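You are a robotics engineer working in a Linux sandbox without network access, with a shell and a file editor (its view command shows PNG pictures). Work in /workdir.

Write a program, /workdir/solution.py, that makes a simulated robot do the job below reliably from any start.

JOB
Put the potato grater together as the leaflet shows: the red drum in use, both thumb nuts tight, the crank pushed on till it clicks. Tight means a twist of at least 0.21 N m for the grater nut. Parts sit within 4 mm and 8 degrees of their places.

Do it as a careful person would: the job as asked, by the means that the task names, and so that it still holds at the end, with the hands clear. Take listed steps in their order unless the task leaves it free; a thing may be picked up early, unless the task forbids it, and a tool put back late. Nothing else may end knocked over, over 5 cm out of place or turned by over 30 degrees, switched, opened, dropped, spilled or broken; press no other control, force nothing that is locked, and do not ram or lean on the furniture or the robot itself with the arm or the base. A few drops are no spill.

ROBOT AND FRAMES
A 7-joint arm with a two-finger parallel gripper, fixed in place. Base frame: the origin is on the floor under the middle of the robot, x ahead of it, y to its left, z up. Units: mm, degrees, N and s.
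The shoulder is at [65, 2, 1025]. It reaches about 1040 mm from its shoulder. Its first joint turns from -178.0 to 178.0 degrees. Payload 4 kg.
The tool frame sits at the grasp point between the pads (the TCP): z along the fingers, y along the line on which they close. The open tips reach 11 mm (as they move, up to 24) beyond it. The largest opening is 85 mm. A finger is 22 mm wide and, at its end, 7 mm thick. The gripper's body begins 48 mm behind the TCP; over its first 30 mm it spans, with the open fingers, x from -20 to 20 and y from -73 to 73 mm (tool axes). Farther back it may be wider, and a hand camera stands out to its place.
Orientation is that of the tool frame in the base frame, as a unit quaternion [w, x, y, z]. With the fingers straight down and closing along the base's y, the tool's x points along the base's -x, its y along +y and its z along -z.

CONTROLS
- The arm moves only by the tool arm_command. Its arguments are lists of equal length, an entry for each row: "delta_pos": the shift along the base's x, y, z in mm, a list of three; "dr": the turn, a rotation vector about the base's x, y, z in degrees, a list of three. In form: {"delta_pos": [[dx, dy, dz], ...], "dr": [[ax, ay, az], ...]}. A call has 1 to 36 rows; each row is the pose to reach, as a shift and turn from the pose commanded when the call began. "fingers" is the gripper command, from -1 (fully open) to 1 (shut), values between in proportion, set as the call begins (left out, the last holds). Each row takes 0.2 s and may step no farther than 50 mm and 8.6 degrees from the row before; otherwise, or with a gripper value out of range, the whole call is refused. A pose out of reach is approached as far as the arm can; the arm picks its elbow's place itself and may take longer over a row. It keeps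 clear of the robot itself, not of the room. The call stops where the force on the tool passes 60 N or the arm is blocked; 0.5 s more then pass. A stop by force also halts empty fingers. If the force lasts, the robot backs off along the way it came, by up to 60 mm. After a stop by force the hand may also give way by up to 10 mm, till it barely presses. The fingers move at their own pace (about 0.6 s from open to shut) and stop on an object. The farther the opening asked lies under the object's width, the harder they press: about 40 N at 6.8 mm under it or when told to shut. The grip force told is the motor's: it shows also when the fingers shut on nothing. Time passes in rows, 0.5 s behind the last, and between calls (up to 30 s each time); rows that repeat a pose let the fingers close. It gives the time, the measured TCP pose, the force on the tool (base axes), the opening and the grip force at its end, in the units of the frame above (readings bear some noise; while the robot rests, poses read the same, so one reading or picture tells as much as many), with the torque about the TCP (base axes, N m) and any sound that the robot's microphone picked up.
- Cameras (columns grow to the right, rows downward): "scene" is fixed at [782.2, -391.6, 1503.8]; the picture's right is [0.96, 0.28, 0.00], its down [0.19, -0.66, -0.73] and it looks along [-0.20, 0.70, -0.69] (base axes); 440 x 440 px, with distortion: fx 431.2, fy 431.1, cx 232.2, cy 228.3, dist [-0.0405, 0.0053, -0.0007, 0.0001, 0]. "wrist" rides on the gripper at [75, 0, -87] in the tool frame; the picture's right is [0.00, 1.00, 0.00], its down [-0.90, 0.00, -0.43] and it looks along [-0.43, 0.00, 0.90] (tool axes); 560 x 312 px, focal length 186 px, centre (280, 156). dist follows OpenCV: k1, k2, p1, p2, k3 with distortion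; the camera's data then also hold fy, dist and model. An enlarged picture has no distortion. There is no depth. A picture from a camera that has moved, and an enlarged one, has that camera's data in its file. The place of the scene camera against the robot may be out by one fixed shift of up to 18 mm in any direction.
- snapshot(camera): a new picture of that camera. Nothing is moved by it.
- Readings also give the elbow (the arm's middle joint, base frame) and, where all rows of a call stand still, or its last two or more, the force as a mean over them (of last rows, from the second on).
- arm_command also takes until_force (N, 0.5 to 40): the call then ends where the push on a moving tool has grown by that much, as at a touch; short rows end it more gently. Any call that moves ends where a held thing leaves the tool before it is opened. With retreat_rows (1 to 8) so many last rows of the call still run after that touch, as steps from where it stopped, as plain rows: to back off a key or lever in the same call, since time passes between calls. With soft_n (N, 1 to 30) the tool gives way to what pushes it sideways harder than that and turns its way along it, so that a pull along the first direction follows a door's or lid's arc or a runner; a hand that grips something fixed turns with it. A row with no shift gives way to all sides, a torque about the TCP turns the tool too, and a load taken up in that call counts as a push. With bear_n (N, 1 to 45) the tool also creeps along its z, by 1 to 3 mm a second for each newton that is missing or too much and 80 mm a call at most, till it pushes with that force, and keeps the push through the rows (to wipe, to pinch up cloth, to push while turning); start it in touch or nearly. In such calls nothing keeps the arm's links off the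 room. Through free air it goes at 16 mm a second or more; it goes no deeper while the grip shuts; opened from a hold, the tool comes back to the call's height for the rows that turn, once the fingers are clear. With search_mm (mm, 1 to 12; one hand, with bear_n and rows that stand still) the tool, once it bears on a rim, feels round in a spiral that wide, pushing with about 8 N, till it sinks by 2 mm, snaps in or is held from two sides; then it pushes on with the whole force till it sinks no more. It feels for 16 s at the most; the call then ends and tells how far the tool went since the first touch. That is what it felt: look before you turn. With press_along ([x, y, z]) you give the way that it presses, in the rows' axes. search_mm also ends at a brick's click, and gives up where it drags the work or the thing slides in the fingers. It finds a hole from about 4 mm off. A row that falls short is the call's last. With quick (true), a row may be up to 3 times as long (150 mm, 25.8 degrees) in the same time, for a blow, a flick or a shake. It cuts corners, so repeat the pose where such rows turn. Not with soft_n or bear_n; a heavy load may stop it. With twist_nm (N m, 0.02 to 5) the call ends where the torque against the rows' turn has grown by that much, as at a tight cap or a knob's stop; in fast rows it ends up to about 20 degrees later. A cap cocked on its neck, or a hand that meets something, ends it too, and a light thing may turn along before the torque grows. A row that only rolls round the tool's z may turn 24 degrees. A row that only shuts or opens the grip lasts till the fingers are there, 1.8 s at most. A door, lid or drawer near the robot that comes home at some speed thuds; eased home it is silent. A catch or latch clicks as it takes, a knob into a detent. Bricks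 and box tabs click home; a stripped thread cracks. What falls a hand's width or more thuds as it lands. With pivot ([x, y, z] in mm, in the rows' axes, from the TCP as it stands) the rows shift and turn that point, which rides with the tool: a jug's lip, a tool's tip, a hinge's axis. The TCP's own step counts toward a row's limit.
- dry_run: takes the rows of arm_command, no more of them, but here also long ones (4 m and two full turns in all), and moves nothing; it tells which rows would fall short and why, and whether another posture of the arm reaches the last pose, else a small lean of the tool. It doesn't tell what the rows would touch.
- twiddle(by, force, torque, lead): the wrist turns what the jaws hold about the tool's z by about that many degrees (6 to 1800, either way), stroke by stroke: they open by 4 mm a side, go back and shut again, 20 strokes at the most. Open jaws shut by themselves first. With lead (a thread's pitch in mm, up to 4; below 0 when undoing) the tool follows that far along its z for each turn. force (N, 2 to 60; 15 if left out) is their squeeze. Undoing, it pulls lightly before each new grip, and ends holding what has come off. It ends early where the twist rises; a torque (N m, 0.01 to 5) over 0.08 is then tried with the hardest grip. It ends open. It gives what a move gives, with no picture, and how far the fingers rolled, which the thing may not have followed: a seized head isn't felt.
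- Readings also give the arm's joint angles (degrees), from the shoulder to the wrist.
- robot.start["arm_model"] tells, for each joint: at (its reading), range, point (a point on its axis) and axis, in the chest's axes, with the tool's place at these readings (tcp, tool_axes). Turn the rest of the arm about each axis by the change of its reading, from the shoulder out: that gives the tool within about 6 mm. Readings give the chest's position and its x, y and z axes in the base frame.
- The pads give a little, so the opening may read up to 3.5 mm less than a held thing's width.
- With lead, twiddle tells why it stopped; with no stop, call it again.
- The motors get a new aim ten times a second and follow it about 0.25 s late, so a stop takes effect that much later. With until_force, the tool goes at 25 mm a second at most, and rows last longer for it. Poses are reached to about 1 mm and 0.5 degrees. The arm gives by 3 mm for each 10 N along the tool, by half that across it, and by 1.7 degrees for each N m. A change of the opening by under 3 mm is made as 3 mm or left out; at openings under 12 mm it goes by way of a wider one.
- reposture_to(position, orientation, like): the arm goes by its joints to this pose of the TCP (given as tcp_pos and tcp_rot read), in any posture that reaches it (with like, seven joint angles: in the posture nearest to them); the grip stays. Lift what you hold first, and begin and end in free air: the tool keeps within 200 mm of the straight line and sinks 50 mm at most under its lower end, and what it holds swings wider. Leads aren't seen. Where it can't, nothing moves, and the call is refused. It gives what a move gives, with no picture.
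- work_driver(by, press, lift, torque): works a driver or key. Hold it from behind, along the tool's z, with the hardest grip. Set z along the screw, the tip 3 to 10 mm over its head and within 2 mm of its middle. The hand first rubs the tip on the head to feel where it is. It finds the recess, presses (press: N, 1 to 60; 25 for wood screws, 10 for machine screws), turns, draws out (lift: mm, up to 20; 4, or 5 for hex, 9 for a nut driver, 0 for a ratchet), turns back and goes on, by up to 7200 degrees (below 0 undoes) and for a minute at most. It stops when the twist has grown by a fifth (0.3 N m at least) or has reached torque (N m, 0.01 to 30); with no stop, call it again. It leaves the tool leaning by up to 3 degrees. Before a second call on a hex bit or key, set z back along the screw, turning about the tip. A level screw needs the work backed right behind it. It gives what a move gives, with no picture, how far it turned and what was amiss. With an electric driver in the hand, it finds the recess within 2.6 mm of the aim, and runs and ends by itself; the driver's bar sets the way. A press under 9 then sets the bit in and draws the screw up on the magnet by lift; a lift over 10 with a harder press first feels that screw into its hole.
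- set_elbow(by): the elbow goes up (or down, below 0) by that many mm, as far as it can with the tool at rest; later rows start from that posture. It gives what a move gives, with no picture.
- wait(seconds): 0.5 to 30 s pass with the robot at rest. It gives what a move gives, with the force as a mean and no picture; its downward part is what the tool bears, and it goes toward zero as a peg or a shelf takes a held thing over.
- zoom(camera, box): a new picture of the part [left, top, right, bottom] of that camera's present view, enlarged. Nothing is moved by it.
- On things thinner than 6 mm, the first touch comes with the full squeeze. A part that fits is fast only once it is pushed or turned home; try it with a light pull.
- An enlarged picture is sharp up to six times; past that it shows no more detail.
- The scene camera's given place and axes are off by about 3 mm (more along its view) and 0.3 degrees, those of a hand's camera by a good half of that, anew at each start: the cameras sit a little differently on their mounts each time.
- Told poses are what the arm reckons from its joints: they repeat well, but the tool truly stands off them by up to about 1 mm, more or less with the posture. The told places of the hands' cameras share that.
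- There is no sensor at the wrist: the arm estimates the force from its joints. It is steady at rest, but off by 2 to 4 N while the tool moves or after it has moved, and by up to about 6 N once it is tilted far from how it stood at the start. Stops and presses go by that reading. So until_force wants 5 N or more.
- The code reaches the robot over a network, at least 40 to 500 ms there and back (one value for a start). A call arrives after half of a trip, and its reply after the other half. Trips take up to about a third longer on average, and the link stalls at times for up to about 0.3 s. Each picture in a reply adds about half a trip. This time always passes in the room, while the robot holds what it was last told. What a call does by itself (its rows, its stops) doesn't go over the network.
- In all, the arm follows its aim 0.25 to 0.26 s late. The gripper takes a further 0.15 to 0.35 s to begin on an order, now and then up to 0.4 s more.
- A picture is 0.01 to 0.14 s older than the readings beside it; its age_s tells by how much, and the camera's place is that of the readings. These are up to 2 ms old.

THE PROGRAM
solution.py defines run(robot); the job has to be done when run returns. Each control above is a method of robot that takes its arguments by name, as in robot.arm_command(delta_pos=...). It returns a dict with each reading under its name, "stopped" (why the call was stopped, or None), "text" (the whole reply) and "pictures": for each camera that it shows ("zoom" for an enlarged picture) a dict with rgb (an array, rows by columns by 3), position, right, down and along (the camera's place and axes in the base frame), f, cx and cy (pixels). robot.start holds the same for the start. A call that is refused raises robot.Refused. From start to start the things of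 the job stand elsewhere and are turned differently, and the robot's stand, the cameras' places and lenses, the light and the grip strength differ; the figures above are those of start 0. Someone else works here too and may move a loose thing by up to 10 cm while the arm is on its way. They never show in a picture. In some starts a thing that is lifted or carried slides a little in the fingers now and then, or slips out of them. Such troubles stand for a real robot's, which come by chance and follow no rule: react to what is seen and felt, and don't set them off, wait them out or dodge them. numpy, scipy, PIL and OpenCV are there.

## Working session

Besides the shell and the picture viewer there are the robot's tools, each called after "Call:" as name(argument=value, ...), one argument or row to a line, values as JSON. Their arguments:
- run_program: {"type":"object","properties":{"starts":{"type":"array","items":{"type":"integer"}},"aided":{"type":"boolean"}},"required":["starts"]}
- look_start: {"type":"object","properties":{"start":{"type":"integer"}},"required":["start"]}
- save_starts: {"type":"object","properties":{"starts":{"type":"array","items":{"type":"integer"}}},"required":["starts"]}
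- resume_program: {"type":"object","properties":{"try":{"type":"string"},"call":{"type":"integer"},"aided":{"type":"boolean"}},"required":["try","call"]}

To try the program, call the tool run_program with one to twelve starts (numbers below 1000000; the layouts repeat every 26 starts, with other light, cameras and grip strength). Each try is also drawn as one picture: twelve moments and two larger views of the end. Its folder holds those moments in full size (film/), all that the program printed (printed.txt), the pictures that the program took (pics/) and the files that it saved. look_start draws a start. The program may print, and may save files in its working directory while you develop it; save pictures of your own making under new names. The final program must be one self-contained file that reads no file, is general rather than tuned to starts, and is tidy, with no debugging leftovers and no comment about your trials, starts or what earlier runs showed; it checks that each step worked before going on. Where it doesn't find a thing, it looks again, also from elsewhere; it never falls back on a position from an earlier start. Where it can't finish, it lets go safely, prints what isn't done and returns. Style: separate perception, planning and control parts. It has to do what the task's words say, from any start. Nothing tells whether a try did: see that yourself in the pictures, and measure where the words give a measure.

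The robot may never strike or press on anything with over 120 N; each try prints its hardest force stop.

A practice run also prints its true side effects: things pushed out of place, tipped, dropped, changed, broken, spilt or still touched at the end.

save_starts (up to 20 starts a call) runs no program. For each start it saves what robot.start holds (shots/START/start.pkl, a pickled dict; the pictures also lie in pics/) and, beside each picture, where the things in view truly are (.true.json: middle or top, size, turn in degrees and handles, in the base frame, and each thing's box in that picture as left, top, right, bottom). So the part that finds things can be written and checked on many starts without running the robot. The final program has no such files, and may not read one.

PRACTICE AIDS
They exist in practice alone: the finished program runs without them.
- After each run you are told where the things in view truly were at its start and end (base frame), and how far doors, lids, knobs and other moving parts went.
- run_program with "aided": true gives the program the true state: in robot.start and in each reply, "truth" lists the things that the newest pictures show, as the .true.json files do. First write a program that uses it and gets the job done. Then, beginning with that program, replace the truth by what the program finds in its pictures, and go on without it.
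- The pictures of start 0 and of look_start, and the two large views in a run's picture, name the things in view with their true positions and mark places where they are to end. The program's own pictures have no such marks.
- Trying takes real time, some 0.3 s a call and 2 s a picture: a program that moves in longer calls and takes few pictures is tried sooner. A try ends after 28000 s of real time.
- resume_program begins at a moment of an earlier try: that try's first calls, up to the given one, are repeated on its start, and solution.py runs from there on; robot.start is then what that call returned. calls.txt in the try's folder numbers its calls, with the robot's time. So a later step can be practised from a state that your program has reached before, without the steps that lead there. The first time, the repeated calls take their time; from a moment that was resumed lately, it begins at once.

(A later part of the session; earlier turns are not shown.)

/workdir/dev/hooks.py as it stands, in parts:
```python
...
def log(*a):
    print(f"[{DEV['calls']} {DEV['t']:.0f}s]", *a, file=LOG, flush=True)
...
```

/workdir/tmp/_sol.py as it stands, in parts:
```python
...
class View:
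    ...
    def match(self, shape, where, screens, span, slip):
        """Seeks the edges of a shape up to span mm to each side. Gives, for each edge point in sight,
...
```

View /workdir/tmp/m.png

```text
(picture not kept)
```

```bash
cd /workdir && sed -n 1,500p src/d_vision.py
```

```text
# ======================================================================================
# Perception
# ======================================================================================

# Typical looks of each material, once the table top has been balanced to TABLE_TINT.
TABLE_TINT = np.array([110.0, 125.0, 100.0])
PALETTE = {
    TABLE: ((112, 127, 102), (80, 91, 72), (150, 167, 138)),
    WOOD: ((159, 122, 72), (172, 136, 87), (145, 107, 59), (95, 70, 38), (92, 62, 27), (205, 168, 116)),
    GREEN: ((63, 96, 65), (76, 107, 78), (50, 85, 55), (88, 114, 87), (12, 37, 19), (23, 47, 27), (113, 146, 112)),
    BLACK: ((46, 44, 37), (46, 49, 42), (55, 48, 37), (46, 37, 24), (24, 24, 20), (80, 83, 75)),
    WHITE: ((187, 182, 156), (186, 176, 135), (138, 126, 92), (129, 126, 103), (183, 194, 165), (235, 240, 210)),
    RED: ((138, 39, 25), (100, 36, 20), (155, 69, 56), (60, 20, 12), (165, 95, 80)),
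    BLUE: ((60, 92, 140), (113, 131, 163), (83, 107, 148), (35, 59, 93), (45, 58, 78)),
    YELLOW: ((190, 146, 26), (156, 118, 17), (209, 169, 75), (190, 180, 90), (196, 154, 49), (99, 72, 14)),
    BRASS: ((122, 93, 21), (153, 118, 38), (106, 68, 17), (207, 214, 113), (110, 65, 7), (205, 178, 74),
            (70, 55, 14), (240, 240, 170), (200, 160, 40)),
    BROWN: ((61, 36, 15), (68, 44, 21), (37, 20, 6)),
}
EDGE_BINS = 8
POINTS_PER_FACT = 40  # Neighbouring edge points err alike: so many of them count as one measurement.
FREE, FLAT, HELD = (10, 10, 10, 20, 20, 20), (10, 10, 3, 0.02, 0.02, 20), (0.5, 0.5, 2, 0.5, 1.5, 0.5)
CUBE_TURNS = Rotation.create_group("O").as_matrix()


def colour_features(rgb):
    total = rgb.sum(-1) + 30
    return np.stack([(rgb[..., 0] - rgb[..., 1]) / total / 0.022, (rgb[..., 2] - rgb[..., 1]) / total / 0.028,
                     np.log(total) / 0.4], axis=-1)


@functools.lru_cache(maxsize=None)
def likeness_table():
    """For each colour, in 64 levels a channel, how much it looks like each material (0 to 1)."""
    levels = np.arange(2.0, 256, 4)
    colours = colour_features(np.stack(np.meshgrid(levels, levels, levels, indexing="ij"), -1).reshape(-1, 3))
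    misfit = np.array([cKDTree(colour_features(np.array(PALETTE[c], float))).query(colours)[0] ** 2
                       for c in sorted(PALETTE)])
    likeness = np.exp(-0.4 * (misfit - np.minimum(0.85 * misfit.min(0), 9)))
    return np.vstack([likeness, np.zeros(len(colours))]).astype(np.float32)


def greenish(rgb):
    """Which pixels may show the table top or the base, whatever the cast of the light."""
    rgb = rgb.astype(np.float32) + 1
    green = 2 * rgb[..., 1] / (rgb[..., 0] + rgb[..., 2])
    return (green > 1.07) & (rgb[..., 1] > 0.93 * rgb[..., 0]) & (rgb[..., 1] > 45)


def stitch(tiles):
    """One picture from four enlarged quarters, listed by columns, with their exposures evened out."""
    a, b, c, d = (tile["rgb"].astype(np.float32) for tile in tiles)

    def step(p, q):
        return np.median((p.sum(-1) + 3) / (q.sum(-1) + 3))

    right = step(a[:, -1], c[:, 0])
    gains = np.array([1, step(a[-1], b[0]), right, right * step(c[-1], d[0])])
    gains /= np.exp(np.log(gains).mean())
    whole = np.hstack([np.vstack([a * gains[0], b * gains[1]]), np.vstack([c * gains[2], d * gains[3]])])
    return dict(tiles[0], rgb=whole.clip(0, 255).astype(np.uint8))


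def camera_pose(picture):
    axes = np.c_[picture["right"], picture["down"], picture["along"]]
    return pose(picture["position"], Rotation.from_matrix(axes).as_matrix())


def table_bearing(picture, shoulder):
    """In which direction from the shoulder the table lies, roughly, by the scene camera."""
    rows, columns = np.nonzero(ndimage.binary_opening(greenish(cv2.blur(picture["rgb"], (3, 3))), iterations=2))
    if len(rows) < 50:
        rows, columns = np.array([picture["cy"]]), np.array([picture["cx"]])
    camera = camera_pose(picture)
    rays = np.c_[columns - picture["cx"], rows - picture["cy"], np.full(len(rows), picture["f"])] @ camera[:3, :3].T
    points = camera[:3, 3] + rays * ((shoulder[2] - 280 - camera[2, 3]) / np.minimum(rays[:, 2:], -1e-3)) - shoulder
    near = np.linalg.norm(points[:, :2], axis=1) < 800
    bearings = np.degrees(np.arctan2(points[:, 1], points[:, 0]))[near if near.any() else slice(None)]
    return float(np.percentile(bearings, (10, 90)).mean())


class Camera:
    """What has been learnt of the wrist camera: its colour balance and how it sits on its mount."""

    def __init__(self):
        self.balance = np.ones(3)
        self.error = np.eye(4)

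    def balance_on_table(self, pictures):
        pixels = np.vstack([rgb[::3, ::3][greenish(rgb[::3, ::3])] for rgb in pictures]).astype(float)
        features = colour_features(pixels)[:, :2]
        counts, rows, columns = np.histogram2d(*features.T, bins=60)
        row, column = np.unravel_index(ndimage.gaussian_filter(counts, 1.5).argmax(), counts.shape)
        common = np.linalg.norm(features - (rows[row:row + 2].mean(), columns[column:column + 2].mean()), axis=1) < 0.8
        self.balance = TABLE_TINT / np.median(pixels[common], axis=0)


class View:
    """A picture of the wrist camera, with the pose and the opening of the hand at that time."""

    def __init__(self, picture, tool, opening, camera):
        self.rgb, self.focal = picture["rgb"], picture["f"]
        self.centre = np.array([picture["cx"] - 0.5, picture["cy"] - 0.5])
        self.height, self.width = self.rgb.shape[:2]
        self.told, self.tool, self.camera = camera_pose(picture), tool, camera
        self.hand = hand_solids(round(opening), whole=False)

    @property
    def pose(self):
        return self.told @ self.camera.error

    @property
    def eye(self):
        return self.pose[:3, 3]

    def project(self, points):
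        local = apply(inverse(self.pose), points)
        depth = np.maximum(local[..., 2], 1.0)
        return local[..., :2] / depth[..., None] * self.focal + self.centre, depth

    def rays(self, pixels):
        return np.c_[(pixels - self.centre) / self.focal, np.ones(len(pixels))] @ self.pose[:3, :3].T

    def meets(self, rays, height):
        return self.eye + rays * ((height - self.eye[2]) / np.minimum(rays[:, 2], -1e-3))[:, None]

    def holds(self, pixels, margin=3):
        return ((pixels > margin) & (pixels < (self.width - 1 - margin, self.height - 1 - margin))).all(-1)

    def tones(self):
        return cv2.GaussianBlur(np.sqrt((self.rgb * self.camera.balance).astype(np.float32) + 4), (0, 0), 0.8)

    def codes(self):
        """Each pixel's column in the likeness table."""
        levels = ((self.tones ** 2 - 4).clip(0, 255) // 4).astype(np.int32)
        return (levels[..., 0] * 64 + levels[..., 1]) * 64 + levels[..., 2]

    def likeness(self, colour):
        return likeness_table()[colour][self.codes]

    def edges(self):
        """Rows, columns and directions (radians) of the edge pixels."""
        smooth = cv2.GaussianBlur(self.tones, (0, 0), 0.8)
        dx, dy = (cv2.Sobel(smooth, cv2.CV_32F, *order) * (1000 / 8) for order in ((1, 0), (0, 1)))
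        strongest = (dx * dx + dy * dy).argmax(2)[..., None]
        dx, dy = (np.take_along_axis(d, strongest, 2)[..., 0] for d in (dx, dy))
        rows, columns = np.nonzero(cv2.Canny(dx.astype(np.int16), dy.astype(np.int16), 65, 130, L2gradient=True))
        return rows, columns, np.arctan2(dy[rows, columns], dx[rows, columns]) + np.pi / 2

    def edge_distances(self):
        """For each of some directions, every pixel's distance from an edge that runs about that way."""
        rows, columns, directions = self.edges
        maps = []
        for k in range(EDGE_BINS):
            near = np.abs(np.sin(directions - np.pi * k / EDGE_BINS)) < 0.33
            free = np.ones((self.height, self.width), np.uint8)
            free[rows[near], columns[near]] = 0
            maps.append((2 * cv2.distanceTransform(free, cv2.DIST_L2, 3).clip(0, 127)).astype(np.uint8))
        return np.array(maps).reshape(EDGE_BINS, -1)

    def paint(self, canvas, body, where, margin, lowest=-np.inf):
        """Draws the depths of a body's solids, where they are nearer than what the canvas has."""
        for hull in body.hulls:
            corners = apply(where, hull.points[hull.vertices])
            pixels, depth = self.project(corners)
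            if corners[:, 2].max() < lowest or depth.min() < 15:
                continue
            pixels = pixels.clip(-9000, 9000).round().astype(np.int32)
            left, top = np.maximum(pixels.min(0) - margin, 0)
            right, bottom = np.maximum(pixels.max(0) + margin + 1, 0)
            part = canvas[top:bottom, left:right]
            if part.size:
                outline, mask = cv2.convexHull(pixels) - (left, top), np.zeros(part.shape, np.uint8)
                cv2.fillConvexPoly(mask, outline.astype(np.int32), 1)
                cv2.polylines(mask, [outline.astype(np.int32)], True, 1, 2 * margin + 1)
                np.minimum(part, depth.mean(), out=part, where=mask > 0)

    def depths(self, things, lowest):
        """A rough depth picture of the hand and of those solids of the things that reach above a height."""
        canvas = np.full((self.height, self.width), np.inf, np.float32)
        self.paint(canvas, self.hand, self.tool, round(self.focal / 60))
        for thing in things:
            self.paint(canvas, thing.shape, thing.pose, 2, lowest)
        canvas[[0, -1]] = canvas[:, [0, -1]] = 0
        return canvas

    def shows(self, points, screens):
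        """Which points are in the picture and hidden neither by the hand nor by one of the screens."""
        seen, eye = self.holds(self.project(points)[0]), self.eye
        for body, where, slack in [(self.hand, self.tool, 1.0)] + [(t.shape, t.pose, -0.3) for t in screens]:
            index = np.flatnonzero(seen)
            toward = eye - points[index]
            middle = apply(where, body.middle) - points[index]
            share = np.clip(np.sum(middle * toward, axis=1) / np.sum(toward ** 2, axis=1), 0, 1)
            near = np.linalg.norm(middle - share[:, None] * toward, axis=1) < body.radius + 2
            if near.any():
                back = inverse(where)
                lifted = points[index[near]] + (0 if slack > 0 else 2) * unit(toward[near])
                seen[index[near]] = ~body.hides(apply(back, lifted), apply(back, eye), slack)
        return seen

    def match(self, shape, where, screens, span, slip):
        """Seeks the edges of a shape up to span mm to each side. Gives, for each edge point in sight,
        its place, the way in which moving it counts, how far it has to go (mm), the edge's strength
        (0 to 1), the size of a pixel there and the length of edge that it stands for."""
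        at, along, length = shape.seen_edges(apply(inverse(where), self.eye), 400)
        at, along = apply(where, at), along @ where[:3, :3].T
        seen = self.shows(at, screens)
        at, along, length = at[seen], along[seen], length[seen]
        if len(at) < 6:
            return None
        pixels, depth = self.project(at + slip)
        run = unit(self.project(at + slip + 0.2 * along)[0] - pixels)
        normal = np.c_[-run[:, 1], run[:, 0]]
        pixel_size = depth / self.focal
        reach = max(2.5, span / np.median(pixel_size))
        pace = 0.5 if reach < 8 else 1.0
        steps = np.arange(-np.ceil(reach / pace) - 2, np.ceil(reach / pace) + 3) * pace
        line = pixels[:, None] + normal[:, None] * steps[None, :, None]
        profile = sum(cv2.remap(self.tones, (line + k * run[:, None]).astype(np.float32), None, cv2.INTER_LINEAR,
                                borderMode=cv2.BORDER_REPLICATE) for k in (-2, 0, 2)) / 3
        slope = np.linalg.norm(profile[:, 2:] - profile[:, :-2], axis=2) / (2 * pace)
        before, here, after = slope[:, :-2], slope[:, 1:-1], slope[:, 2:]
        steps = steps[2:-2]
        merit = np.where((here >= after) & (here > before), np.sqrt(np.minimum(here, 0.8)), 0)
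        best = np.arange(len(at)), (merit * np.exp(-0.8 * (steps / reach) ** 2)).argmax(1)
        bend = np.minimum(before[best] - 2 * here[best] + after[best], -1e-6)
        offset = steps[best[1]] + pace * np.clip((before[best] - after[best]) / (2 * bend), -1, 1)
        strength = np.clip((here[best] - 0.05) / 0.25, 0, 1) * (merit[best] > 0)
        sideways = -np.sum(normal * (pixels - self.centre), axis=1) / self.focal
        return at, np.c_[normal, sideways] @ self.pose[:3, :3].T, offset * pixel_size, strength, pixel_size, length

    def colour_match(self, shape, where, screens):
        """How well each seen point of the skin has its colour."""
        at, colours = shape.seen_skin(apply(inverse(where), self.eye), 120)
        at, colours = apply(where, at[colours != STEEL]), colours[colours != STEEL]
        seen = self.shows(at, screens)
        columns, rows = self.project(at[seen])[0].round().astype(int).T
        return likeness_table()[colours[seen], self.codes[rows, columns]]


@dataclass
class Fit:
    """A pose, the shares of its edges and skin that the pictures bear out, and its edges in sight (radii a view)."""
    pose: np.ndarray
    edges: float
    colour: float
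    shown: float

    @property
    def quality(self):
        return (0.65 * self.edges + 0.35 * self.colour) * min(1.0, self.shown / 2) ** 0.5

    @property
    def evidence(self):
        """For choosing between poses: edges that are there count for one, missing ones against it."""
        return max(self.edges - 0.42, 0.01) * self.shown ** 0.8 * (0.15 + self.colour)


def refine(shape, start, views, screens, span=3.0, give=FREE, frame=None, camera=None, slips=0.0):
    """Fits a shape's pose to the edges in the views. give: how far the start may be off (mm, degrees), along the
    base's axes or about a frame. Each view may slip a little, as its told pose is not exact; slips are first
    guesses at that. With camera, the mount is fitted too."""
    where, count = start, 12 + 2 * len(views)
    frame = pose(apply(start, shape.middle)) if frame is None else frame
    pivot, ways = apply(inverse(start), frame[:3, 3]), frame[:3, :3]
    mount_give = np.array([2, 2, 2.5, 0.25, 0.25, 0.25]) if camera else np.full(6, 1e-4)
    stiffness = np.r_[give, mount_give, np.full(count - 12, 0.5 if len(views) > 1 else 1e-4)] ** -2.0
    state = np.zeros(count)
    state[12:] = np.ravel(slips)
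    if camera:
        state[6:12] = np.r_[camera.error[:3, 3], rotvec(camera.error[:3, :3])]
    spans = [span * 0.65 ** k for k in range(max(2, int(np.log(span / 0.6) / 0.43)) + 1)]
    for span in spans + [spans[-1]] * 2:
        middle, rows, found = apply(where, pivot), [], []
        for k, view in enumerate(views):
            axes, own = view.pose[:3, :3], slice(12 + 2 * k, 14 + 2 * k)
            match = view.match(shape, where, screens, span, axes[:, :2] @ state[own])
            if match:
                at, way = match[:2]
                row = np.zeros((len(at), count))
                row[:, :6] = np.c_[way @ ways, np.radians(np.cross(at - middle, way) @ ways)]
                row[:, 6:12] = -np.c_[way @ axes, np.radians(np.cross(at - view.eye, way) @ axes)]
                row[:, own] = way @ axes[:, :2]
                rows.append(row)
                found.append(np.c_[match[2:]])
        if not rows:
            return Fit(where, 0.0, 0.0, 0.0)
        rows, (offset, strength, pixel, length) = np.vstack(rows), np.vstack(found).T
        noise, step = np.hypot(0.7 * pixel, 0.15), np.zeros(count)
        for _ in range(5):
            rest = (offset - rows @ step) / np.maximum(noise, span / 3)
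            weight = strength / (1 + rest ** 2) ** 2 / noise ** 2 / POINTS_PER_FACT
            step = np.linalg.solve(rows.T @ (rows * weight[:, None]) + np.diag(stiffness),
                                   rows.T @ (weight * offset) - stiffness * state)
        state += step
        where = shifted(turned(where, from_rotvec(ways @ step[3:6]), middle), ways @ step[:3])
        if camera:
            camera.error = pose(state[6:9], from_rotvec(state[9:12]))
    borne = np.sqrt(strength) * np.exp(-0.5 * ((offset - rows @ step) / (1.3 * noise)) ** 2)
    colours = np.concatenate([view.colour_match(shape, where, screens) for view in views])
    return Fit(where, borne @ length / length.sum(), colours.sum() / (len(colours) + 1),
               length.sum() / shape.radius / len(found) ** 0.7)


class Search:
    """Seeks a kind of thing in some views by trying many poses and breeding the best of them.
    A pose is kept as a rotation and the place of the shape's middle."""

    def __init__(self, kind, views, known, table, heights):
        """heights: the least and the most that its lowest point may lie above the table."""
        self.kind, self.shape, self.views, self.known = kind, kind.shape, views, known
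        self.table, self.heights, self.flat = table, heights, len(kind.rests) == 1
        self.depths = [view.depths([thing for thing in known if thing.name != "leaflet"], table + 17) for view in views]
        self.tinted = self.shape.skin_at[self.shape.skin_colour == kind.colour] - self.shape.middle
        self.random = np.random.default_rng(len(views) + len(known))

    def scores(self, rots, places, blur):
        """How well each pose fits, from 0 to 1; edges count up to blur mm off."""
        points, along, colours = self.shape.sketches
        points, split = points - self.shape.middle.astype(np.float32)[:, None], Shape.SKETCH_EDGES
        sums = np.zeros((4, len(rots)))
        for view, depths in zip(self.views, self.depths):
            pixels, depth = view.project(places)
            index = np.flatnonzero(view.holds(pixels, -0.7 * self.shape.radius * view.focal / np.median(depth)) & (depth > 40))
            for chunk in np.array_split(index, len(index) // 2000 + 1):
                back = inverse(view.pose)
                rot, at = (back[:3, :3] @ rots[chunk]).astype(np.float32), apply(back, places[chunk]).astype(np.float32)
                side = ((at[:, None] @ rot)[:, 0] @ Shape.SIDES.T).argmin(1)
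                local, run = rot @ points[side] + at[..., None], rot @ along[side]
                z = np.maximum(local[:, 2], 1)
                x, y = local[:, 0] / z, local[:, 1] / z
                column = (x * view.focal + (view.centre[0] + 0.5)).clip(0, view.width - 1).astype(np.int32)
                row = (y * view.focal + (view.centre[1] + 0.5)).clip(0, view.height - 1).astype(np.int32)
                pixel = row * view.width + column
                seen = depths.ravel()[pixel] > z - 8
                angle = np.arctan2(run[:, 1] - y[:, :split] * run[:, 2], run[:, 0] - x[:, :split] * run[:, 2])
                bins = (angle * (EDGE_BINS / np.pi) + (EDGE_BINS + 0.5)).astype(np.int32) % EDGE_BINS
                reach = 2 * (blur * view.focal / z[:, :split] + 1)
                edges = np.maximum(1 - view.edge_distances[bins, pixel[:, :split]] / reach, 0)
                tinted = seen[:, split:] & (colours[side] != STEEL)
                likeness = likeness_table()[colours[side], view.codes.ravel()[pixel[:, split:]]]
                sums[:, chunk] += ((edges * seen[:, :split]).sum(1), seen[:, :split].sum(1),
                                   (likeness * tinted).sum(1), tinted.sum(1))
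        return sums[0] / (sums[1] + 0.4 * split) * (0.3 + 0.7 * sums[2] / (sums[3] + 2))

    def orientations(self, count):
        """Random orientations: most of them near the ways in which it can rest, the first way most often."""
        rests = np.array([turn_between(up, Z) for up in self.kind.rests])
        pick = self.random.integers(0, len(rests), count) * (self.random.random(count) < 0.6)
        lean = self.random.normal(size=(count, 3)) * self.random.choice((0, 0, 8, 15, 30), (count, 1)) * (not self.flat)
        yaw = np.outer(self.random.uniform(0, 360, count), Z)
        return (Rotation.from_rotvec(lean, degrees=True) * Rotation.from_rotvec(yaw, degrees=True)).as_matrix() @ rests[pick]

    def settle(self, rots, places):
        """Keeps the poses within the heights."""
        under = (rots[:, 2] @ (self.shape.corners - self.shape.middle).T).min(1)
        places[:, 2] = np.clip(places[:, 2], *(self.table + height - under for height in self.heights))
        return rots, places

    def seeds(self, count, allowed):
        """Poses that put a bit of its skin on a pixel of its colour, beside an edge that no known thing explains."""
        rots, places = [], []
        for view in self.views:
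            free = np.isinf(view.depths(self.known, self.table + 17))
            edgy = view.edge_distances.min(0).reshape(free.shape) < 2 * (2 + view.focal / 150)
            votes = np.cumsum((view.likeness(self.kind.colour) ** 2 * (free & edgy)).ravel(), dtype=float)
            if votes[-1] < 20:
                continue
            pixel = np.searchsorted(votes, self.random.uniform(0, votes[-1], 6 * count // len(self.views)))
            rays = view.rays(np.c_[pixel % view.width, pixel // view.width])
            rays = rays[allowed(view.meets(rays, self.table + 20))][:count // len(self.views)]
            n = len(rays)
            if n < 20:
                continue
            rot = self.orientations(n)
            spot = (rot @ self.tinted[self.random.integers(0, len(self.tinted), n), :, None])[..., 0]
            under = (rot[:, 2] @ (self.shape.corners - self.shape.middle).T).min(1)
            floor = self.random.choice((0, BOARD_TOP), n) * (not self.flat)
            floor = np.where(self.random.random(n) < 0.6, floor, self.random.uniform(*self.heights, n))
            place = view.meets(rays, self.table + floor - under + spot[:, 2]) - spot
            near = allowed(place) & (np.linalg.norm(place - view.eye, axis=1) < 900)
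            rots.append(rot[near])
            places.append(place[near])
        return np.vstack(rots + [np.zeros((0, 3, 3))]), np.vstack(places + [np.zeros((0, 3))])

    def seeds_about(self, guess, spread, count):
        """Poses around a guess."""
        rots = np.where(self.random.random((count, 1, 1)) < 0.5, guess[:3, :3], self.orientations(count))
        return self.vary(rots, np.tile(apply(guess, self.shape.middle), (count, 1)), spread)

    def look_alikes(self, rots, places):
        """The poses turned by all quarter turns about the middle of their coloured part; a board's also slid along."""
        turns = CUBE_TURNS[CUBE_TURNS[:, 2, 2] > 0.9] if self.flat else CUBE_TURNS
        pivot = (self.tinted.min(0) + self.tinted.max(0)) / 2
        others = (rots[:, None] @ turns).reshape(-1, 3, 3)
        moved = np.repeat(places + rots @ pivot, len(turns), axis=0) - others @ pivot
        for along in np.arange(-200, 201, 10) if self.flat else ():
            others, moved = np.vstack([others, rots]), np.vstack([moved, places + along * rots[..., 0]])
        return self.settle(others, moved)

    def vary(self, rots, places, size):
        count = len(rots)
        scale = size * self.random.choice((0.35, 1.0), (count, 1))
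        spin = self.random.normal(size=(count, 3)) * scale * np.degrees(1.3 / self.shape.radius)
        shift = self.random.normal(size=(count, 3)) * scale * (1, 1, 0.6)
        spin[:, :2] *= (self.random.random((count, 1)) < 0.6) & (not self.flat)
        return self.settle(Rotation.from_rotvec(spin, degrees=True).as_matrix() @ rots, places + shift)

    def distinct(self, rots, places, scores, count, per_cell):
        """The best poses, but only so many for one place and one way up."""
        order = np.argsort(-scores)[:40 * count]
        cell = max(20, self.shape.radius / 2)
        up = np.round(rots[order, 2] * 1.2)
        up = np.c_[np.abs(up[:, :2]) * bool(self.kind.spin), up[:, 2]] if self.kind.spin != 1 else np.round(rots[order, 0] * 1.2)
        taken, keep = {}, []
        for index, key in zip(order, map(tuple, np.c_[np.round(places[order, :2] / cell), up])):
            taken[key] = taken.get(key, 0) + 1
            if taken[key] <= per_cell:
                keep.append(index)
        return rots[keep[:count]], places[keep[:count]], scores[keep[:count]]

    def breed(self, rots, places):
        blur = np.clip(self.shape.radius / 7, 3.5, 14)
        scores = self.scores(rots, places, blur)
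        rounds = ((240, 6, 16), (160, 5, 20), (100, 4, 24), (70, 3, 30), (50, 2, 40), (36, 2, 50), (24, 1, 60), (16, 1, 60))
        for number, (count, per_cell, brood) in enumerate(rounds):
            rots, places, _ = self.distinct(rots, places, scores, count, per_cell)
            if number in (3, 6):
                alike = self.look_alikes(rots[:2], places[:2])
                rots, places = np.vstack([rots, alike[0]]), np.vstack([places, alike[1]])
            count = len(rots)
            young = self.vary(np.repeat(rots, brood, axis=0), np.repeat(places, brood, axis=0), 0.7 * blur)
            young[0][::brood], young[1][::brood] = rots, places
            blur = max(0.82 * blur, 1.5)
            scores = self.scores(*young, blur)
            best = scores.reshape(count, brood).argmax(1) + np.arange(count) * brood
            rots, places, scores = young[0][best], young[1][best], scores[best]
        return self.distinct(rots, places, scores, 8, 1)

    def slip(self, where):
        """The shift along the picture's axes, up to 12 mm, at which a pose fits the first view best."""
        slips = np.array(list(itertools.product(np.arange(-12, 12.5), repeat=2)))
        places = apply(where, self.shape.middle) + slips @ self.views[0].pose[:3, :2].T
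        rots = np.tile(where[:3, :3], (len(slips), 1, 1))
        return slips[(self.scores(rots, places, 1.5) + self.scores(rots, places, 4)).argmax()]

    def slides(self, where, pinch):
        """The likeliest poses of a held thing that has slid along the z of its pinch, or swung about the y."""
        count, axes, middle = 3000, pinch[:3, :3], apply(where, self.shape.middle) - pinch[:3, 3]
        swing = self.random.normal(size=count) * self.random.choice((0, 0, 5, 25), count)
        drop = self.random.uniform(-8, 30, count)
        turns = Rotation.from_rotvec(np.outer(swing, axes[:, 1]), degrees=True).as_matrix()
        rots, places = turns @ where[:3, :3], pinch[:3, 3] + turns @ middle + np.outer(drop, axes[:, 2])
        scores, poses = self.scores(rots, places, 2.5) * np.where(swing, 0.93, 1), []
        for _ in range(5):
            best = scores.argmax()
            poses.append(pose(places[best] - rots[best] @ self.shape.middle, rots[best]))
            scores[(np.abs(drop - drop[best]) < 4) & (np.abs(swing - swing[best]) < 6)] = -1
        return poses

    def plausible(self, where):
        """Whether it could rest there: on the table or on a known thing, and not inside one."""
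        shape, middle = self.shape, apply(where, self.shape.middle)
        skin = shape.skin_at[:400]
        core = skin - 0.9 * shape.skin_normal[:400]
        gap = apply(where, shape.corners)[:, 2].min() - self.table
        for thing in self.known:
            if np.linalg.norm(thing.middle - middle) < thing.shape.radius + shape.radius + 5:
                relative = inverse(thing.pose) @ where
                deep, shared = thing.shape.fills(apply(relative, skin), 3.5), thing.shape.fills(apply(relative, core), 0)
                if deep.mean() > 0.04 or shared.mean() > 0.4:
                    return False
                gap = min(gap, thing.shape.gap(apply(relative, np.vstack([skin, shape.wire]))).min())
        return gap < 5

    def merit(self, fit):
        return fit.evidence * (1 + 0.08 * (fit.pose[2, :3] @ self.kind.rests[0] > 0.8))

    def polish(self, rots, places):
        """The fits that come of some poses, the best first."""
        return sorted((refine(self.shape, pose(at - rot @ self.shape.middle, rot), self.views, self.known, 2.5,
                              FLAT if self.flat else FREE) for rot, at in zip(rots, places)), key=self.merit, reverse=True)

    def best(self, rots, places):
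        """The best fit that comes of some seeds, or None."""
        if not len(rots):
            return None
        rots, places, scores = self.breed(rots, places)
        fits = self.polish(rots[scores > 0.6 * scores[0]], places)
        rots, places = self.look_alikes(fits[0].pose[None, :3, :3], apply(fits[0].pose, self.shape.middle)[None])
        rots, places, _ = self.distinct(rots, places, self.scores(rots, places, 3), 4, 1)
        fits = sorted(fits + self.polish(rots, places), key=self.merit, reverse=True)
        return next((fit for fit in fits if self.plausible(fit.pose)), None)
```

```bash
cd /workdir && cat lg.py | head -30; python3 lg.py 020_start38 318 356 -a -q | cut -c1-230
```

```text
# lg.py RUN [from [to]] [-a]: compact log
import sys,re,glob
a=[x for x in sys.argv[1:] if x[0]!='-']; allp='-a' in sys.argv
for f in sorted(glob.glob(f'runs/{a[0]}/log.txt')):
    print('==',f)
    lo=int(a[1]) if len(a)>1 else 0; hi=int(a[2]) if len(a)>2 else 10**9
    L=open(f).read().split('\n')
    if '-t' in sys.argv: L=[l for l in L if l.startswith('[')][-lo:]; lo=0
    for l in L:
        m=re.match(r'\[(\d+) (\d+)s\] (.*)',l)
        if not m:
            if len(a)==1: print(l[:200])
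            continue
        n=int(m[1]); s=m[3]
        if not lo<=n<=hi: continue
        if s.startswith('  .'):
            if 'set_elb' in s and 'stopped' not in s: continue
            if not allp and not re.search(r'\] \S*(heard|stopped|out of|sank|search|felt)|heard|bear_n',s): continue
            s=re.sub(r' M \[[^]]*\]','',s); s=s.replace('arm_com','').replace('the force on the tool changed by as much as was asked; the commanded pose now lies on the row\'s line, as far along as the tool got','touch')
            if '-q' not in sys.argv: s=re.sub(r' q \[[^]]*\]','',s)
        if '-b' in sys.argv and re.match(r'take|review|search',s) and not re.search(r'q0\.[0-6]|None',s): continue
        if '-s' in sys.argv and not re.match(r'DOUBT|SETBACK|PLAN|TRUTH|INTHEWAY|HOOK|real|Trace',s): continue
        s=re.sub(r' x\[[^]]*\]','',s); s=re.sub(r'array\(|np.float64','',s); s=re.sub(r'\s+',' ',s).replace('[ ','[').replace(', ',' ').replace("'",'')
        print(n,s[:170] if s[1]!="." else s[:260])
== runs/020_start38/log.txt
318 grip block q0.92 e0.92 c0.93 s9.0 moved [0.1 -0.3 -0.3] [0.3 -1.4 -0.3] [-126.4 405.2 8.2] z[0.98 -0.22 -0.02]
318 grip block q0.77 e0.73 c0.85 s12.8 moved [-0. -0.1 -0. ] [-0. -0. -0.1] [-126.3 405. 8.1] z[0.98 -0.21 -0.0]
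319  . 11 {until_force: 9} [758.9 -150.9 771.9] F [1.0 0.0 0.2] w 31.8 q [-26 57 -8 91 69 -18 -40] 
320  . 1 {fingers: 1.0} [758.7 -150.8 771.7] F [1.1 0.5 0.2] w 24.1 q [-26 57 -8 91 69 -18 -40] 
321  . 5 {until_force: 10} [758.6 -150.7 786.4] F [2.2 1.8 -0.3] w 24.1 q [-27 56 -10 91 73 -16 -43] 
322  . 4 [758.9 -151.8 810.2] F [1.7 1.4 -1.1] w 24.1 q [-29 53 -13 91 82 -13 -52] 
323 held block q0.79 e0.78 c0.81 s5.9 moved [0.2 -0. -0.1] [0. 0.3 -0. ] err[-0.6 0.1 -0.5] t0
324  . 22 [596.6 338.0 881.8] F [3.0 0.6 -1.2] w 24.1 q [22 44 3 78 145 -51 -93] 
325  . 22 [296.8 595.1 842.3] F [1.4 0.4 0.4] w 24.1 q [109 66 53 67 172 -58 -82] out of reach approached as far as the arm can: row 18 (row 18: the arm would meet the robots body; short by 32.0 mm and 5.0 degrees)
327  . 5 [293.6 599.4 831.4] F [1.2 1.1 0.1] w 24.1 q [109 66 51 67 175 -56 -84] out of reach approached as far as the arm can: row 1 (row 1: the arm would meet the robots body; short by 5.0 mm and 1.0 degrees)
327 SETBACK the arm fell short
328  . 2 [293.6 599.5 831.6] F [1.3 1.0 -0.1] w 24.1 q [109 66 51 67 175 -56 -84] 
329  . 4 [293.7 599.6 856.4] F [1.7 0.9 -1.1] w 24.1 q [109 64 52 67 175 -58 -83] 
330  . 8 [293.0 599.0 1129.9] F [1.4 0.1 -0.3] w 24.1 q [105 57 81 35 156 -95 -61] 
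331 SETBACK reposture_to was refused: it found no way there; nothing moved
332  . 18 [274.8 621.2 780.4] F [1.2 2.2 0.3] w 24.1 q [109 115 143 66 81 -98 -55] 
334 held block q0.75 e0.89 c0.50 s5.9 moved [0.3 0. 0.2] [0. 1. -0.] err[-0.3 1.2 -1.1] t-179
335  . 4 [274.2 620.4 774.5] F [1.9 0.6 1.0] w 24.1 q [109 116 143 66 81 -97 -56] 
336 held block q0.78 e0.90 c0.56 s4.8 moved [0.2 0. 0.2] [-0. 0.2 0. ] err[0.1 0.3 -0.1] t-178
337  . 4 [275.5 621.4 774.9] F [1.9 0.2 0.8] w 24.1 q [109 115 143 66 81 -97 -56] 
338  . 6 {until_force: 7} [274.3 620.9 768.8] F [1.8 0.6 6.4] w 24.1 q [109 116 142 66 81 -97 -56] 
338 INSERT spot short -0.4
339  . 1 {fingers: 0.21} [274.2 621.0 768.8] F [1.3 0.5 1.1] w 33.2 q [109 116 142 66 81 -97 -56] 
340  . 6 [242.6 620.3 796.2] F [1.3 0.3 0.0] w 33.2 q [108 115 151 67 77 -105 -57] 
341  . 10 [243.4 641.2 835.2] F [0.9 1.4 -0.6] w 33.2 q [95 83 104 47 86 -105 -68] 
343  . 1 {fingers: -1.0} [244.3 641.0 834.9] F [0.8 1.3 -0.2] w 85.0 q [91 67 56 47 130 -84 -74] 
346  . 14 [299.5 626.4 864.7] F [0.6 0.6 -0.2] w 85.0 q [87 68 66 43 122 -91 -159] 
349 search block 2 q0.75 e0.78 c0.70 s17.3 ([297.6 620.5 752.8]) 179 [34.4 -489.8 24.5] z[0.0 0.01 -1.0])
349 square block 0.0 err[-0.5 0.5 0.8] t-0
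349 PLAN block (spot 44.6 open 42 w 24 tcp [-17.8 0.  -1.8]) lean 45 45)
349 PLAN block (spot 42.3 open 36 w 18 tcp [0.  12.7 -6. ]) lean 30 60)
350  . 1 {fingers: 0.01} [299.4 626.3 864.6] F [1.1 2.1 0.1] w 42.0 q [76 60 24 43 159 -80 -171] 
351  . 15 [290.0 608.9 843.7] F [1.3 0.8 0.6] w 42.0 q [96 84 107 49 95 -104 -175] out of reach approached as far as the arm can: row 5 (row 5: joint 7 at its end (1 is at the shoulder); short by 5.0 mm and 10.0 degrees)
353  . 14 [287.6 608.2 842.9] F [0.7 1.1 0.0] w 42.0 q [97 84 107 50 96 -103 -175] out of reach approached as far as the arm can: row 1 (row 1: joint 7 at its end (1 is at the shoulder); short by 3.0 mm and 4.0 degrees)
353 SETBACK the arm fell short
354  . 2 [287.7 608.3 843.1] F [0.7 1.0 0.0] w 42.0 q [97 84 107 50 96 -103 -175] 
355  . 4 [288.1 608.5 867.7] F [0.1 -0.4 -0.2] w 42.0 q [96 82 108 48 96 -105 -175] 
356  . 8 [276.4 560.7 1063.0] F [1.6 1.2 0.8] w 42.0 q [94 63 107 38 109 -117 -175] out of reach approached as far as the arm can: row 6 (row 6: joint 6 7 at its end (1 is at the shoulder); short by 29.0 mm and 0.0 degrees)
```

```bash
cd /workdir && python3 lg.py 020_start34 140 232 | cut -c1-200
```

```text
== runs/020_start34/log.txt
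143 search plate 2 q0.89 e0.92 c0.82 s5.7 ([542.8 227.2 799.7]) 0 [87.2 0.8 14.1] z[-0.0 0.0 1.0])
143 square plate 0.0 err[-0.1 0.3 0.7] t0
143 MISFIT plate [0.1 1. 0. ]
144 TRUTH 2 worst 1.2 baseoff [0. 0.2 1.1] 
144 STEP dish
150 search dish 2 q0.89 e0.86 c0.94 s14.2 ([150.2 434.9 765.7]) 0 [-176.7 -356.5 9.8] z[0.0 -0.0 1.0])
150 square dish 0.0 err[0.1 -0.1 0.6] t0
150 PLAN dish (dish 1.1 open 32.7 w 14.7 tcp [29.8 -44.8 37.5]) lean 0 0)
153 grip dish q0.55 e0.39 c0.85 s8.3 moved [0.4 -0.1 0.1] [0.1 0.3 -0.1] [-176.6 -356.3 9.7] z[0.0 0.0 1.0]
153 grip dish q0.79 e0.72 c0.91 s14.5 moved [0.1 -0. 0. ] [0. -0. -0.] [-176.7 -356.5 9.7] z[0.0 -0.0 1.0]
157 SETBACK the fingers did not close on the dish
167 search dish 2 q0.85 e0.81 c0.93 s14.2 ([138.9 449.4 765.7]) 0 [-192.8 -365.4 9.8] z[0.01 -0.0 1.0])
167 square dish 0.0 err[-0.1 -0.7 0.6] t0
167 PLAN dish (dish 1.1 open 32.7 w 14.7 tcp [29.8 -44.8 37.5]) lean 0 0)
170 grip dish q0.91 e0.91 c0.90 s8.2 moved [-0.2 -0.1 0.2] [0.1 -0.2 -0. ] [-192.6 -365.7 9.8] z[0.0 -0.0 1.0]
170 grip dish q0.86 e0.83 c0.92 s14.5 moved [-0.1 -0. 0. ] [0. -0. -0.] [-192.6 -365.6 9.7] z[0.0 -0.0 1.0]
175 held dish q0.65 e0.56 c0.83 s7.0 moved [0.2 0.1 0.6] [0.1 0. -0.1] err[-2. -0.6 -0.2] t0
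177 held dish q0.68 e0.55 c0.92 s7.0 moved [0.1 0.1 -0.3] [-0. -0.2 -0.1] err[-3.7 -0.8 -0.6] t0
178 sight base q0.73 e0.76 c0.68 s5.2 moved [-0.1 -0.2 0. ] [-0. 0. 0.3] [0.2 -0.2 0. ] z[-0.0 0.0 1.0]
180 held dish q0.68 e0.55 c0.92 s7.0 moved [0. 0.1 -0.2] [-0. -0.1 -0. ] err[-3.7 -0.7 -1. ] t0
181 sight base q0.74 e0.77 c0.69 s5.2 moved [-0.1 -0.2 0. ] [-0. 0. 0.3] [0.2 -0.2 0. ] z[-0.0 0.0 1.0]
183 held dish q0.68 e0.56 c0.90 s5.9 moved [0.1 0. 0.1] [0. -0.1 -0. ] err[-3.6 -0.7 -0.6] t-0
184 sight base q0.79 e0.77 c0.83 s3.4 moved [0. -0.3 -0.1] [-0. 0. 0.3] [0.3 -0.1 -0.1] z[-0.0 0.0 1.0]
186  . 14 {until_force: 7} [575.5 309.6 809.5] F [0.4 -1.4 -0.5] w 14.7 stopped in row 8: touch
187  . 3 {bear_n: 10 search_mm: 3 press_along: [-0.0 -0.0 -1.0]} [574.4 313.1 797.0] F [0.2 -0.4 2.3] w 14.7 the tool went since the first touch: [-1.6 3.4 -11.9]|stopped in row 3: it sank and bears a
187 INSERT dish short 4.4
197 search dish 2 q0.80 e0.72 c0.94 s8.4 ([536.9 272.1 781.1]) 165 [37.9 1.9 54.3] z[0.27 -0.02 -0.96])
197 square dish 15.4 err[0.9 0.1 2.1] t147
197 MISFIT dish [11.2 2.1 164.7]
197 PLAN dish None
197 PLAN dish None
197 SETBACK there is no way to take the dish
206 search dish 2 q0.85 e0.78 c0.97 s13.6 ([536.6 272.  779.6]) 18 [46.6 1.8 24.4] z[-0.31 -0.03 0.95])
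206 square dish 18.5 err[0.6 -0. 0.6] t0
206 MISFIT dish [9.7 1.9 19.3]
206 PLAN dish (spot 9.9 open 32.7 w 14.7 tcp [32.6 42.  36.9]) lean 13 15)
206 MISFIT dish [9.7 1.9 19.3]
209 grip dish q0.79 e0.71 c0.95 s7.2 moved [-0.4 -0.2 0.1] [-0.1 0. 0.1] [46.7 1.4 24.5] z[-0.32 -0.03 0.95]
209 grip dish q0.83 e0.76 c0.96 s13.6 moved [-0.1 -0. 0.2] [-0.1 0. 0. ] [46.6 1.7 24.6] z[-0.32 -0.03 0.95]
214 held dish q0.74 e0.65 c0.91 s7.2 moved [-0.6 0.4 1. ] [0. 0. -0.3] err[-0.7 -0.8 0.8] t4
217 held dish q0.78 e0.70 c0.94 s7.3 moved [-0.5 0.2 0.6] [0. 0.1 -0.2] err[-0.1 -0.8 -0.2] t-4
219 held dish q0.79 e0.71 c0.94 s7.3 moved [-0.1 0.1 0.3] [-0. 0.2 -0.1] err[-0.4 -0.2 0.5] t-3
221  . 6 {until_force: 7} [178.7 505.2 789.2] F [0.6 -0.7 -0.4] w 15.9 stopped in row 6: touch
221 INSERT spot short 0.8
231 search dish 2 q0.88 e0.85 c0.93 s14.8 ([146.7 462.7 765.7]) 0 [-204.7 -355.7 9.7] z[-0.0 -0.01 1.0])
231 square dish 0.0 err[-0.4 -0.3 0.6] t0
231 PLAN dish (dish 1.1 open 32.7 w 14.7 tcp [29.8 -44.8 37.5]) lean 0 0)
```

```bash
cd /workdir && python3 lg.py 020_start38 305 318 -a -q | cut -c1-200; python3 - <<'EOF'
import re,glob,numpy as np
for f in sorted(glob.glob('runs/0[12][0568]_*/log.txt')):
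    Q=[]
    for l in open(f):
        m=re.match(r'\[(\d+) .* q \[([^]]*)\]',l)
        if m: Q.append([int(m[1])]+list(map(int,m[2].split())))
    Q=np.array(Q)
    if len(Q)<50: continue
    Q=Q[3:]
    print(f.split('/')[1],'min q6',Q[:,6].min(),'@',Q[Q[:,6].argmin(),0],'n<25',(Q[:,6]<25).sum(),'max|q5|',abs(Q[:,5]).max(),'max|q3|',abs(Q[:,3]).max(),'@',Q[abs(Q[:,3]).argmax(),0],'max q2',Q[:,2].max(),'max|q7|',abs(Q[:,7]).max(),'q4',Q[:,4].min(),Q[:,4].max())
EOF
```

```text
== runs/020_start38/log.txt
306 search red drum 2 q0.73 e0.75 c0.71 s6.5 ([469.6 161.2 825.1]) 90 [-18. 1. 83.8] z[1.0 -0.01 0.01])
306 square red drum 0.0 err[-0.4 0.1 0.2] t-0
306 MISFIT red drum [-1.1 0.9 0.2]
307 TRUTH 4 worst 1.8 baseoff [0.6 0.7 0.8] 
307 STEP block
308  . 15 [673.4 -87.9 807.3] F [2.2 1.3 -1.0] w 85.0 q [-8 55 0 64 0 61 86] 
311  . 22 [680.6 -218.6 807.8] F [0.7 1.7 1.1] w 85.0 q [-8 62 32 52 -30 72 -38] 
314 search block 2 q0.76 e0.74 c0.80 s11.5 ([774.  -147.7 749.2]) 91 [-126.4 404.5 8.7] z[0.98 -0.2 -0.02])
314 square block 0.0 err[0.1 0.1 -0. ] t0
314 PLAN block (spot 33.5 open 32 w 24 tcp [-23.4 0.  28.1]) lean 45 45)
314 PLAN block (spot 33.5 open 32 w 24 tcp [-23.4 0.  28.1]) lean 45 45)
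315  . 1 {fingers: 0.25} [680.9 -218.1 808.2] F [1.4 1.0 0.4] w 31.8 q [-16 60 9 52 -9 69 -47] 
316  . 21 [727.1 -155.8 804.8] F [1.3 1.1 1.3] w 31.8 q [-45 58 -36 96 -6 -5 49] 
318 grip block q0.92 e0.92 c0.93 s9.0 moved [0.1 -0.3 -0.3] [0.3 -1.4 -0.3] [-126.4 405.2 8.2] z[0.98 -0.22 -0.02]
318 grip block q0.77 e0.73 c0.85 s12.8 moved [-0. -0.1 -0. ] [-0. -0. -0.1] [-126.3 405. 8.1] z[0.98 -0.21 -0.0]
015_start1 min q6 17 @ 701 n<25 10 max|q5| 83 max|q3| 101 @ 553 max q2 74 max|q7| 176 q4 22 142
015_start3 min q6 22 @ 236 n<25 4 max|q5| 43 max|q3| 66 @ 437 max q2 71 max|q7| 176 q4 22 131
016_start0 min q6 40 @ 120 n<25 0 max|q5| 23 max|q3| 54 @ 39 max q2 57 max|q7| 112 q4 46 102
016_start12 min q6 27 @ 117 n<25 0 max|q5| 34 max|q3| 61 @ 39 max q2 62 max|q7| 117 q4 25 126
016_start2 min q6 6 @ 597 n<25 7 max|q5| 97 max|q3| 85 @ 375 max q2 66 max|q7| 176 q4 32 137
016_start4 min q6 21 @ 118 n<25 5 max|q5| 48 max|q3| 82 @ 493 max q2 86 max|q7| 176 q4 21 135
016_start5 min q6 22 @ 407 n<25 5 max|q5| 42 max|q3| 66 @ 377 max q2 75 max|q7| 176 q4 25 111
016_start6 min q6 31 @ 85 n<25 0 max|q5| 30 max|q3| 51 @ 39 max q2 45 max|q7| 114 q4 47 119
016_start7 min q6 30 @ 190 n<25 0 max|q5| 38 max|q3| 50 @ 366 max q2 69 max|q7| 175 q4 23 108
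016_start8 min q6 26 @ 259 n<25 0 max|q5| 46 max|q3| 53 @ 39 max q2 78 max|q7| 151 q4 28 115
016_start9 min q6 29 @ 158 n<25 0 max|q5| 101 max|q3| 93 @ 374 max q2 72 max|q7| 176 q4 30 140
018_start0 min q6 16 @ 776 n<25 4 max|q5| 79 max|q3| 67 @ 492 max q2 81 max|q7| 173 q4 20 109
018_start10 min q6 24 @ 84 n<25 2 max|q5| 41 max|q3| 65 @ 370 max q2 68 max|q7| 176 q4 39 131
018_start11 min q6 4 @ 756 n<25 17 max|q5| 71 max|q3| 64 @ 413 max q2 78 max|q7| 173 q4 29 133
018_start12 min q6 10 @ 711 n<25 6 max|q5| 61 max|q3| 72 @ 453 max q2 81 max|q7| 175 q4 29 126
018_start6 min q6 16 @ 610 n<25 12 max|q5| 83 max|q3| 75 @ 445 max q2 79 max|q7| 176 q4 28 122
018_start7 min q6 29 @ 191 n<25 0 max|q5| 54 max|q3| 57 @ 437 max q2 77 max|q7| 176 q4 25 110
018_start8 min q6 18 @ 386 n<25 7 max|q5| 75 max|q3| 59 @ 414 max q2 73 max|q7| 176 q4 22 121
020_start0 min q6 24 @ 287 n<25 2 max|q5| 78 max|q3| 67 @ 548 max q2 76 max|q7| 173 q4 22 111
020_start1 min q6 21 @ 335 n<25 3 max|q5| 54 max|q3| 111 @ 431 max q2 73 max|q7| 176 q4 37 135
020_start28 min q6 9 @ 632 n<25 20 max|q5| 98 max|q3| 85 @ 392 max q2 74 max|q7| 176 q4 25 141
020_start3 min q6 25 @ 120 n<25 0 max|q5| 50 max|q3| 65 @ 395 max q2 70 max|q7| 176 q4 31 132
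020_start30 min q6 16 @ 623 n<25 20 max|q5| 63 max|q3| 83 @ 483 max q2 87 max|q7| 176 q4 21 135
020_start34 min q6 20 @ 614 n<25 9 max|q5| 67 max|q3| 64 @ 654 max q2 81 max|q7| 176 q4 21 117
020_start38 min q6 -117 @ 356 n<25 52 max|q5| 175 max|q3| 151 @ 340 max q2 116 max|q7| 176 q4 21 134
```

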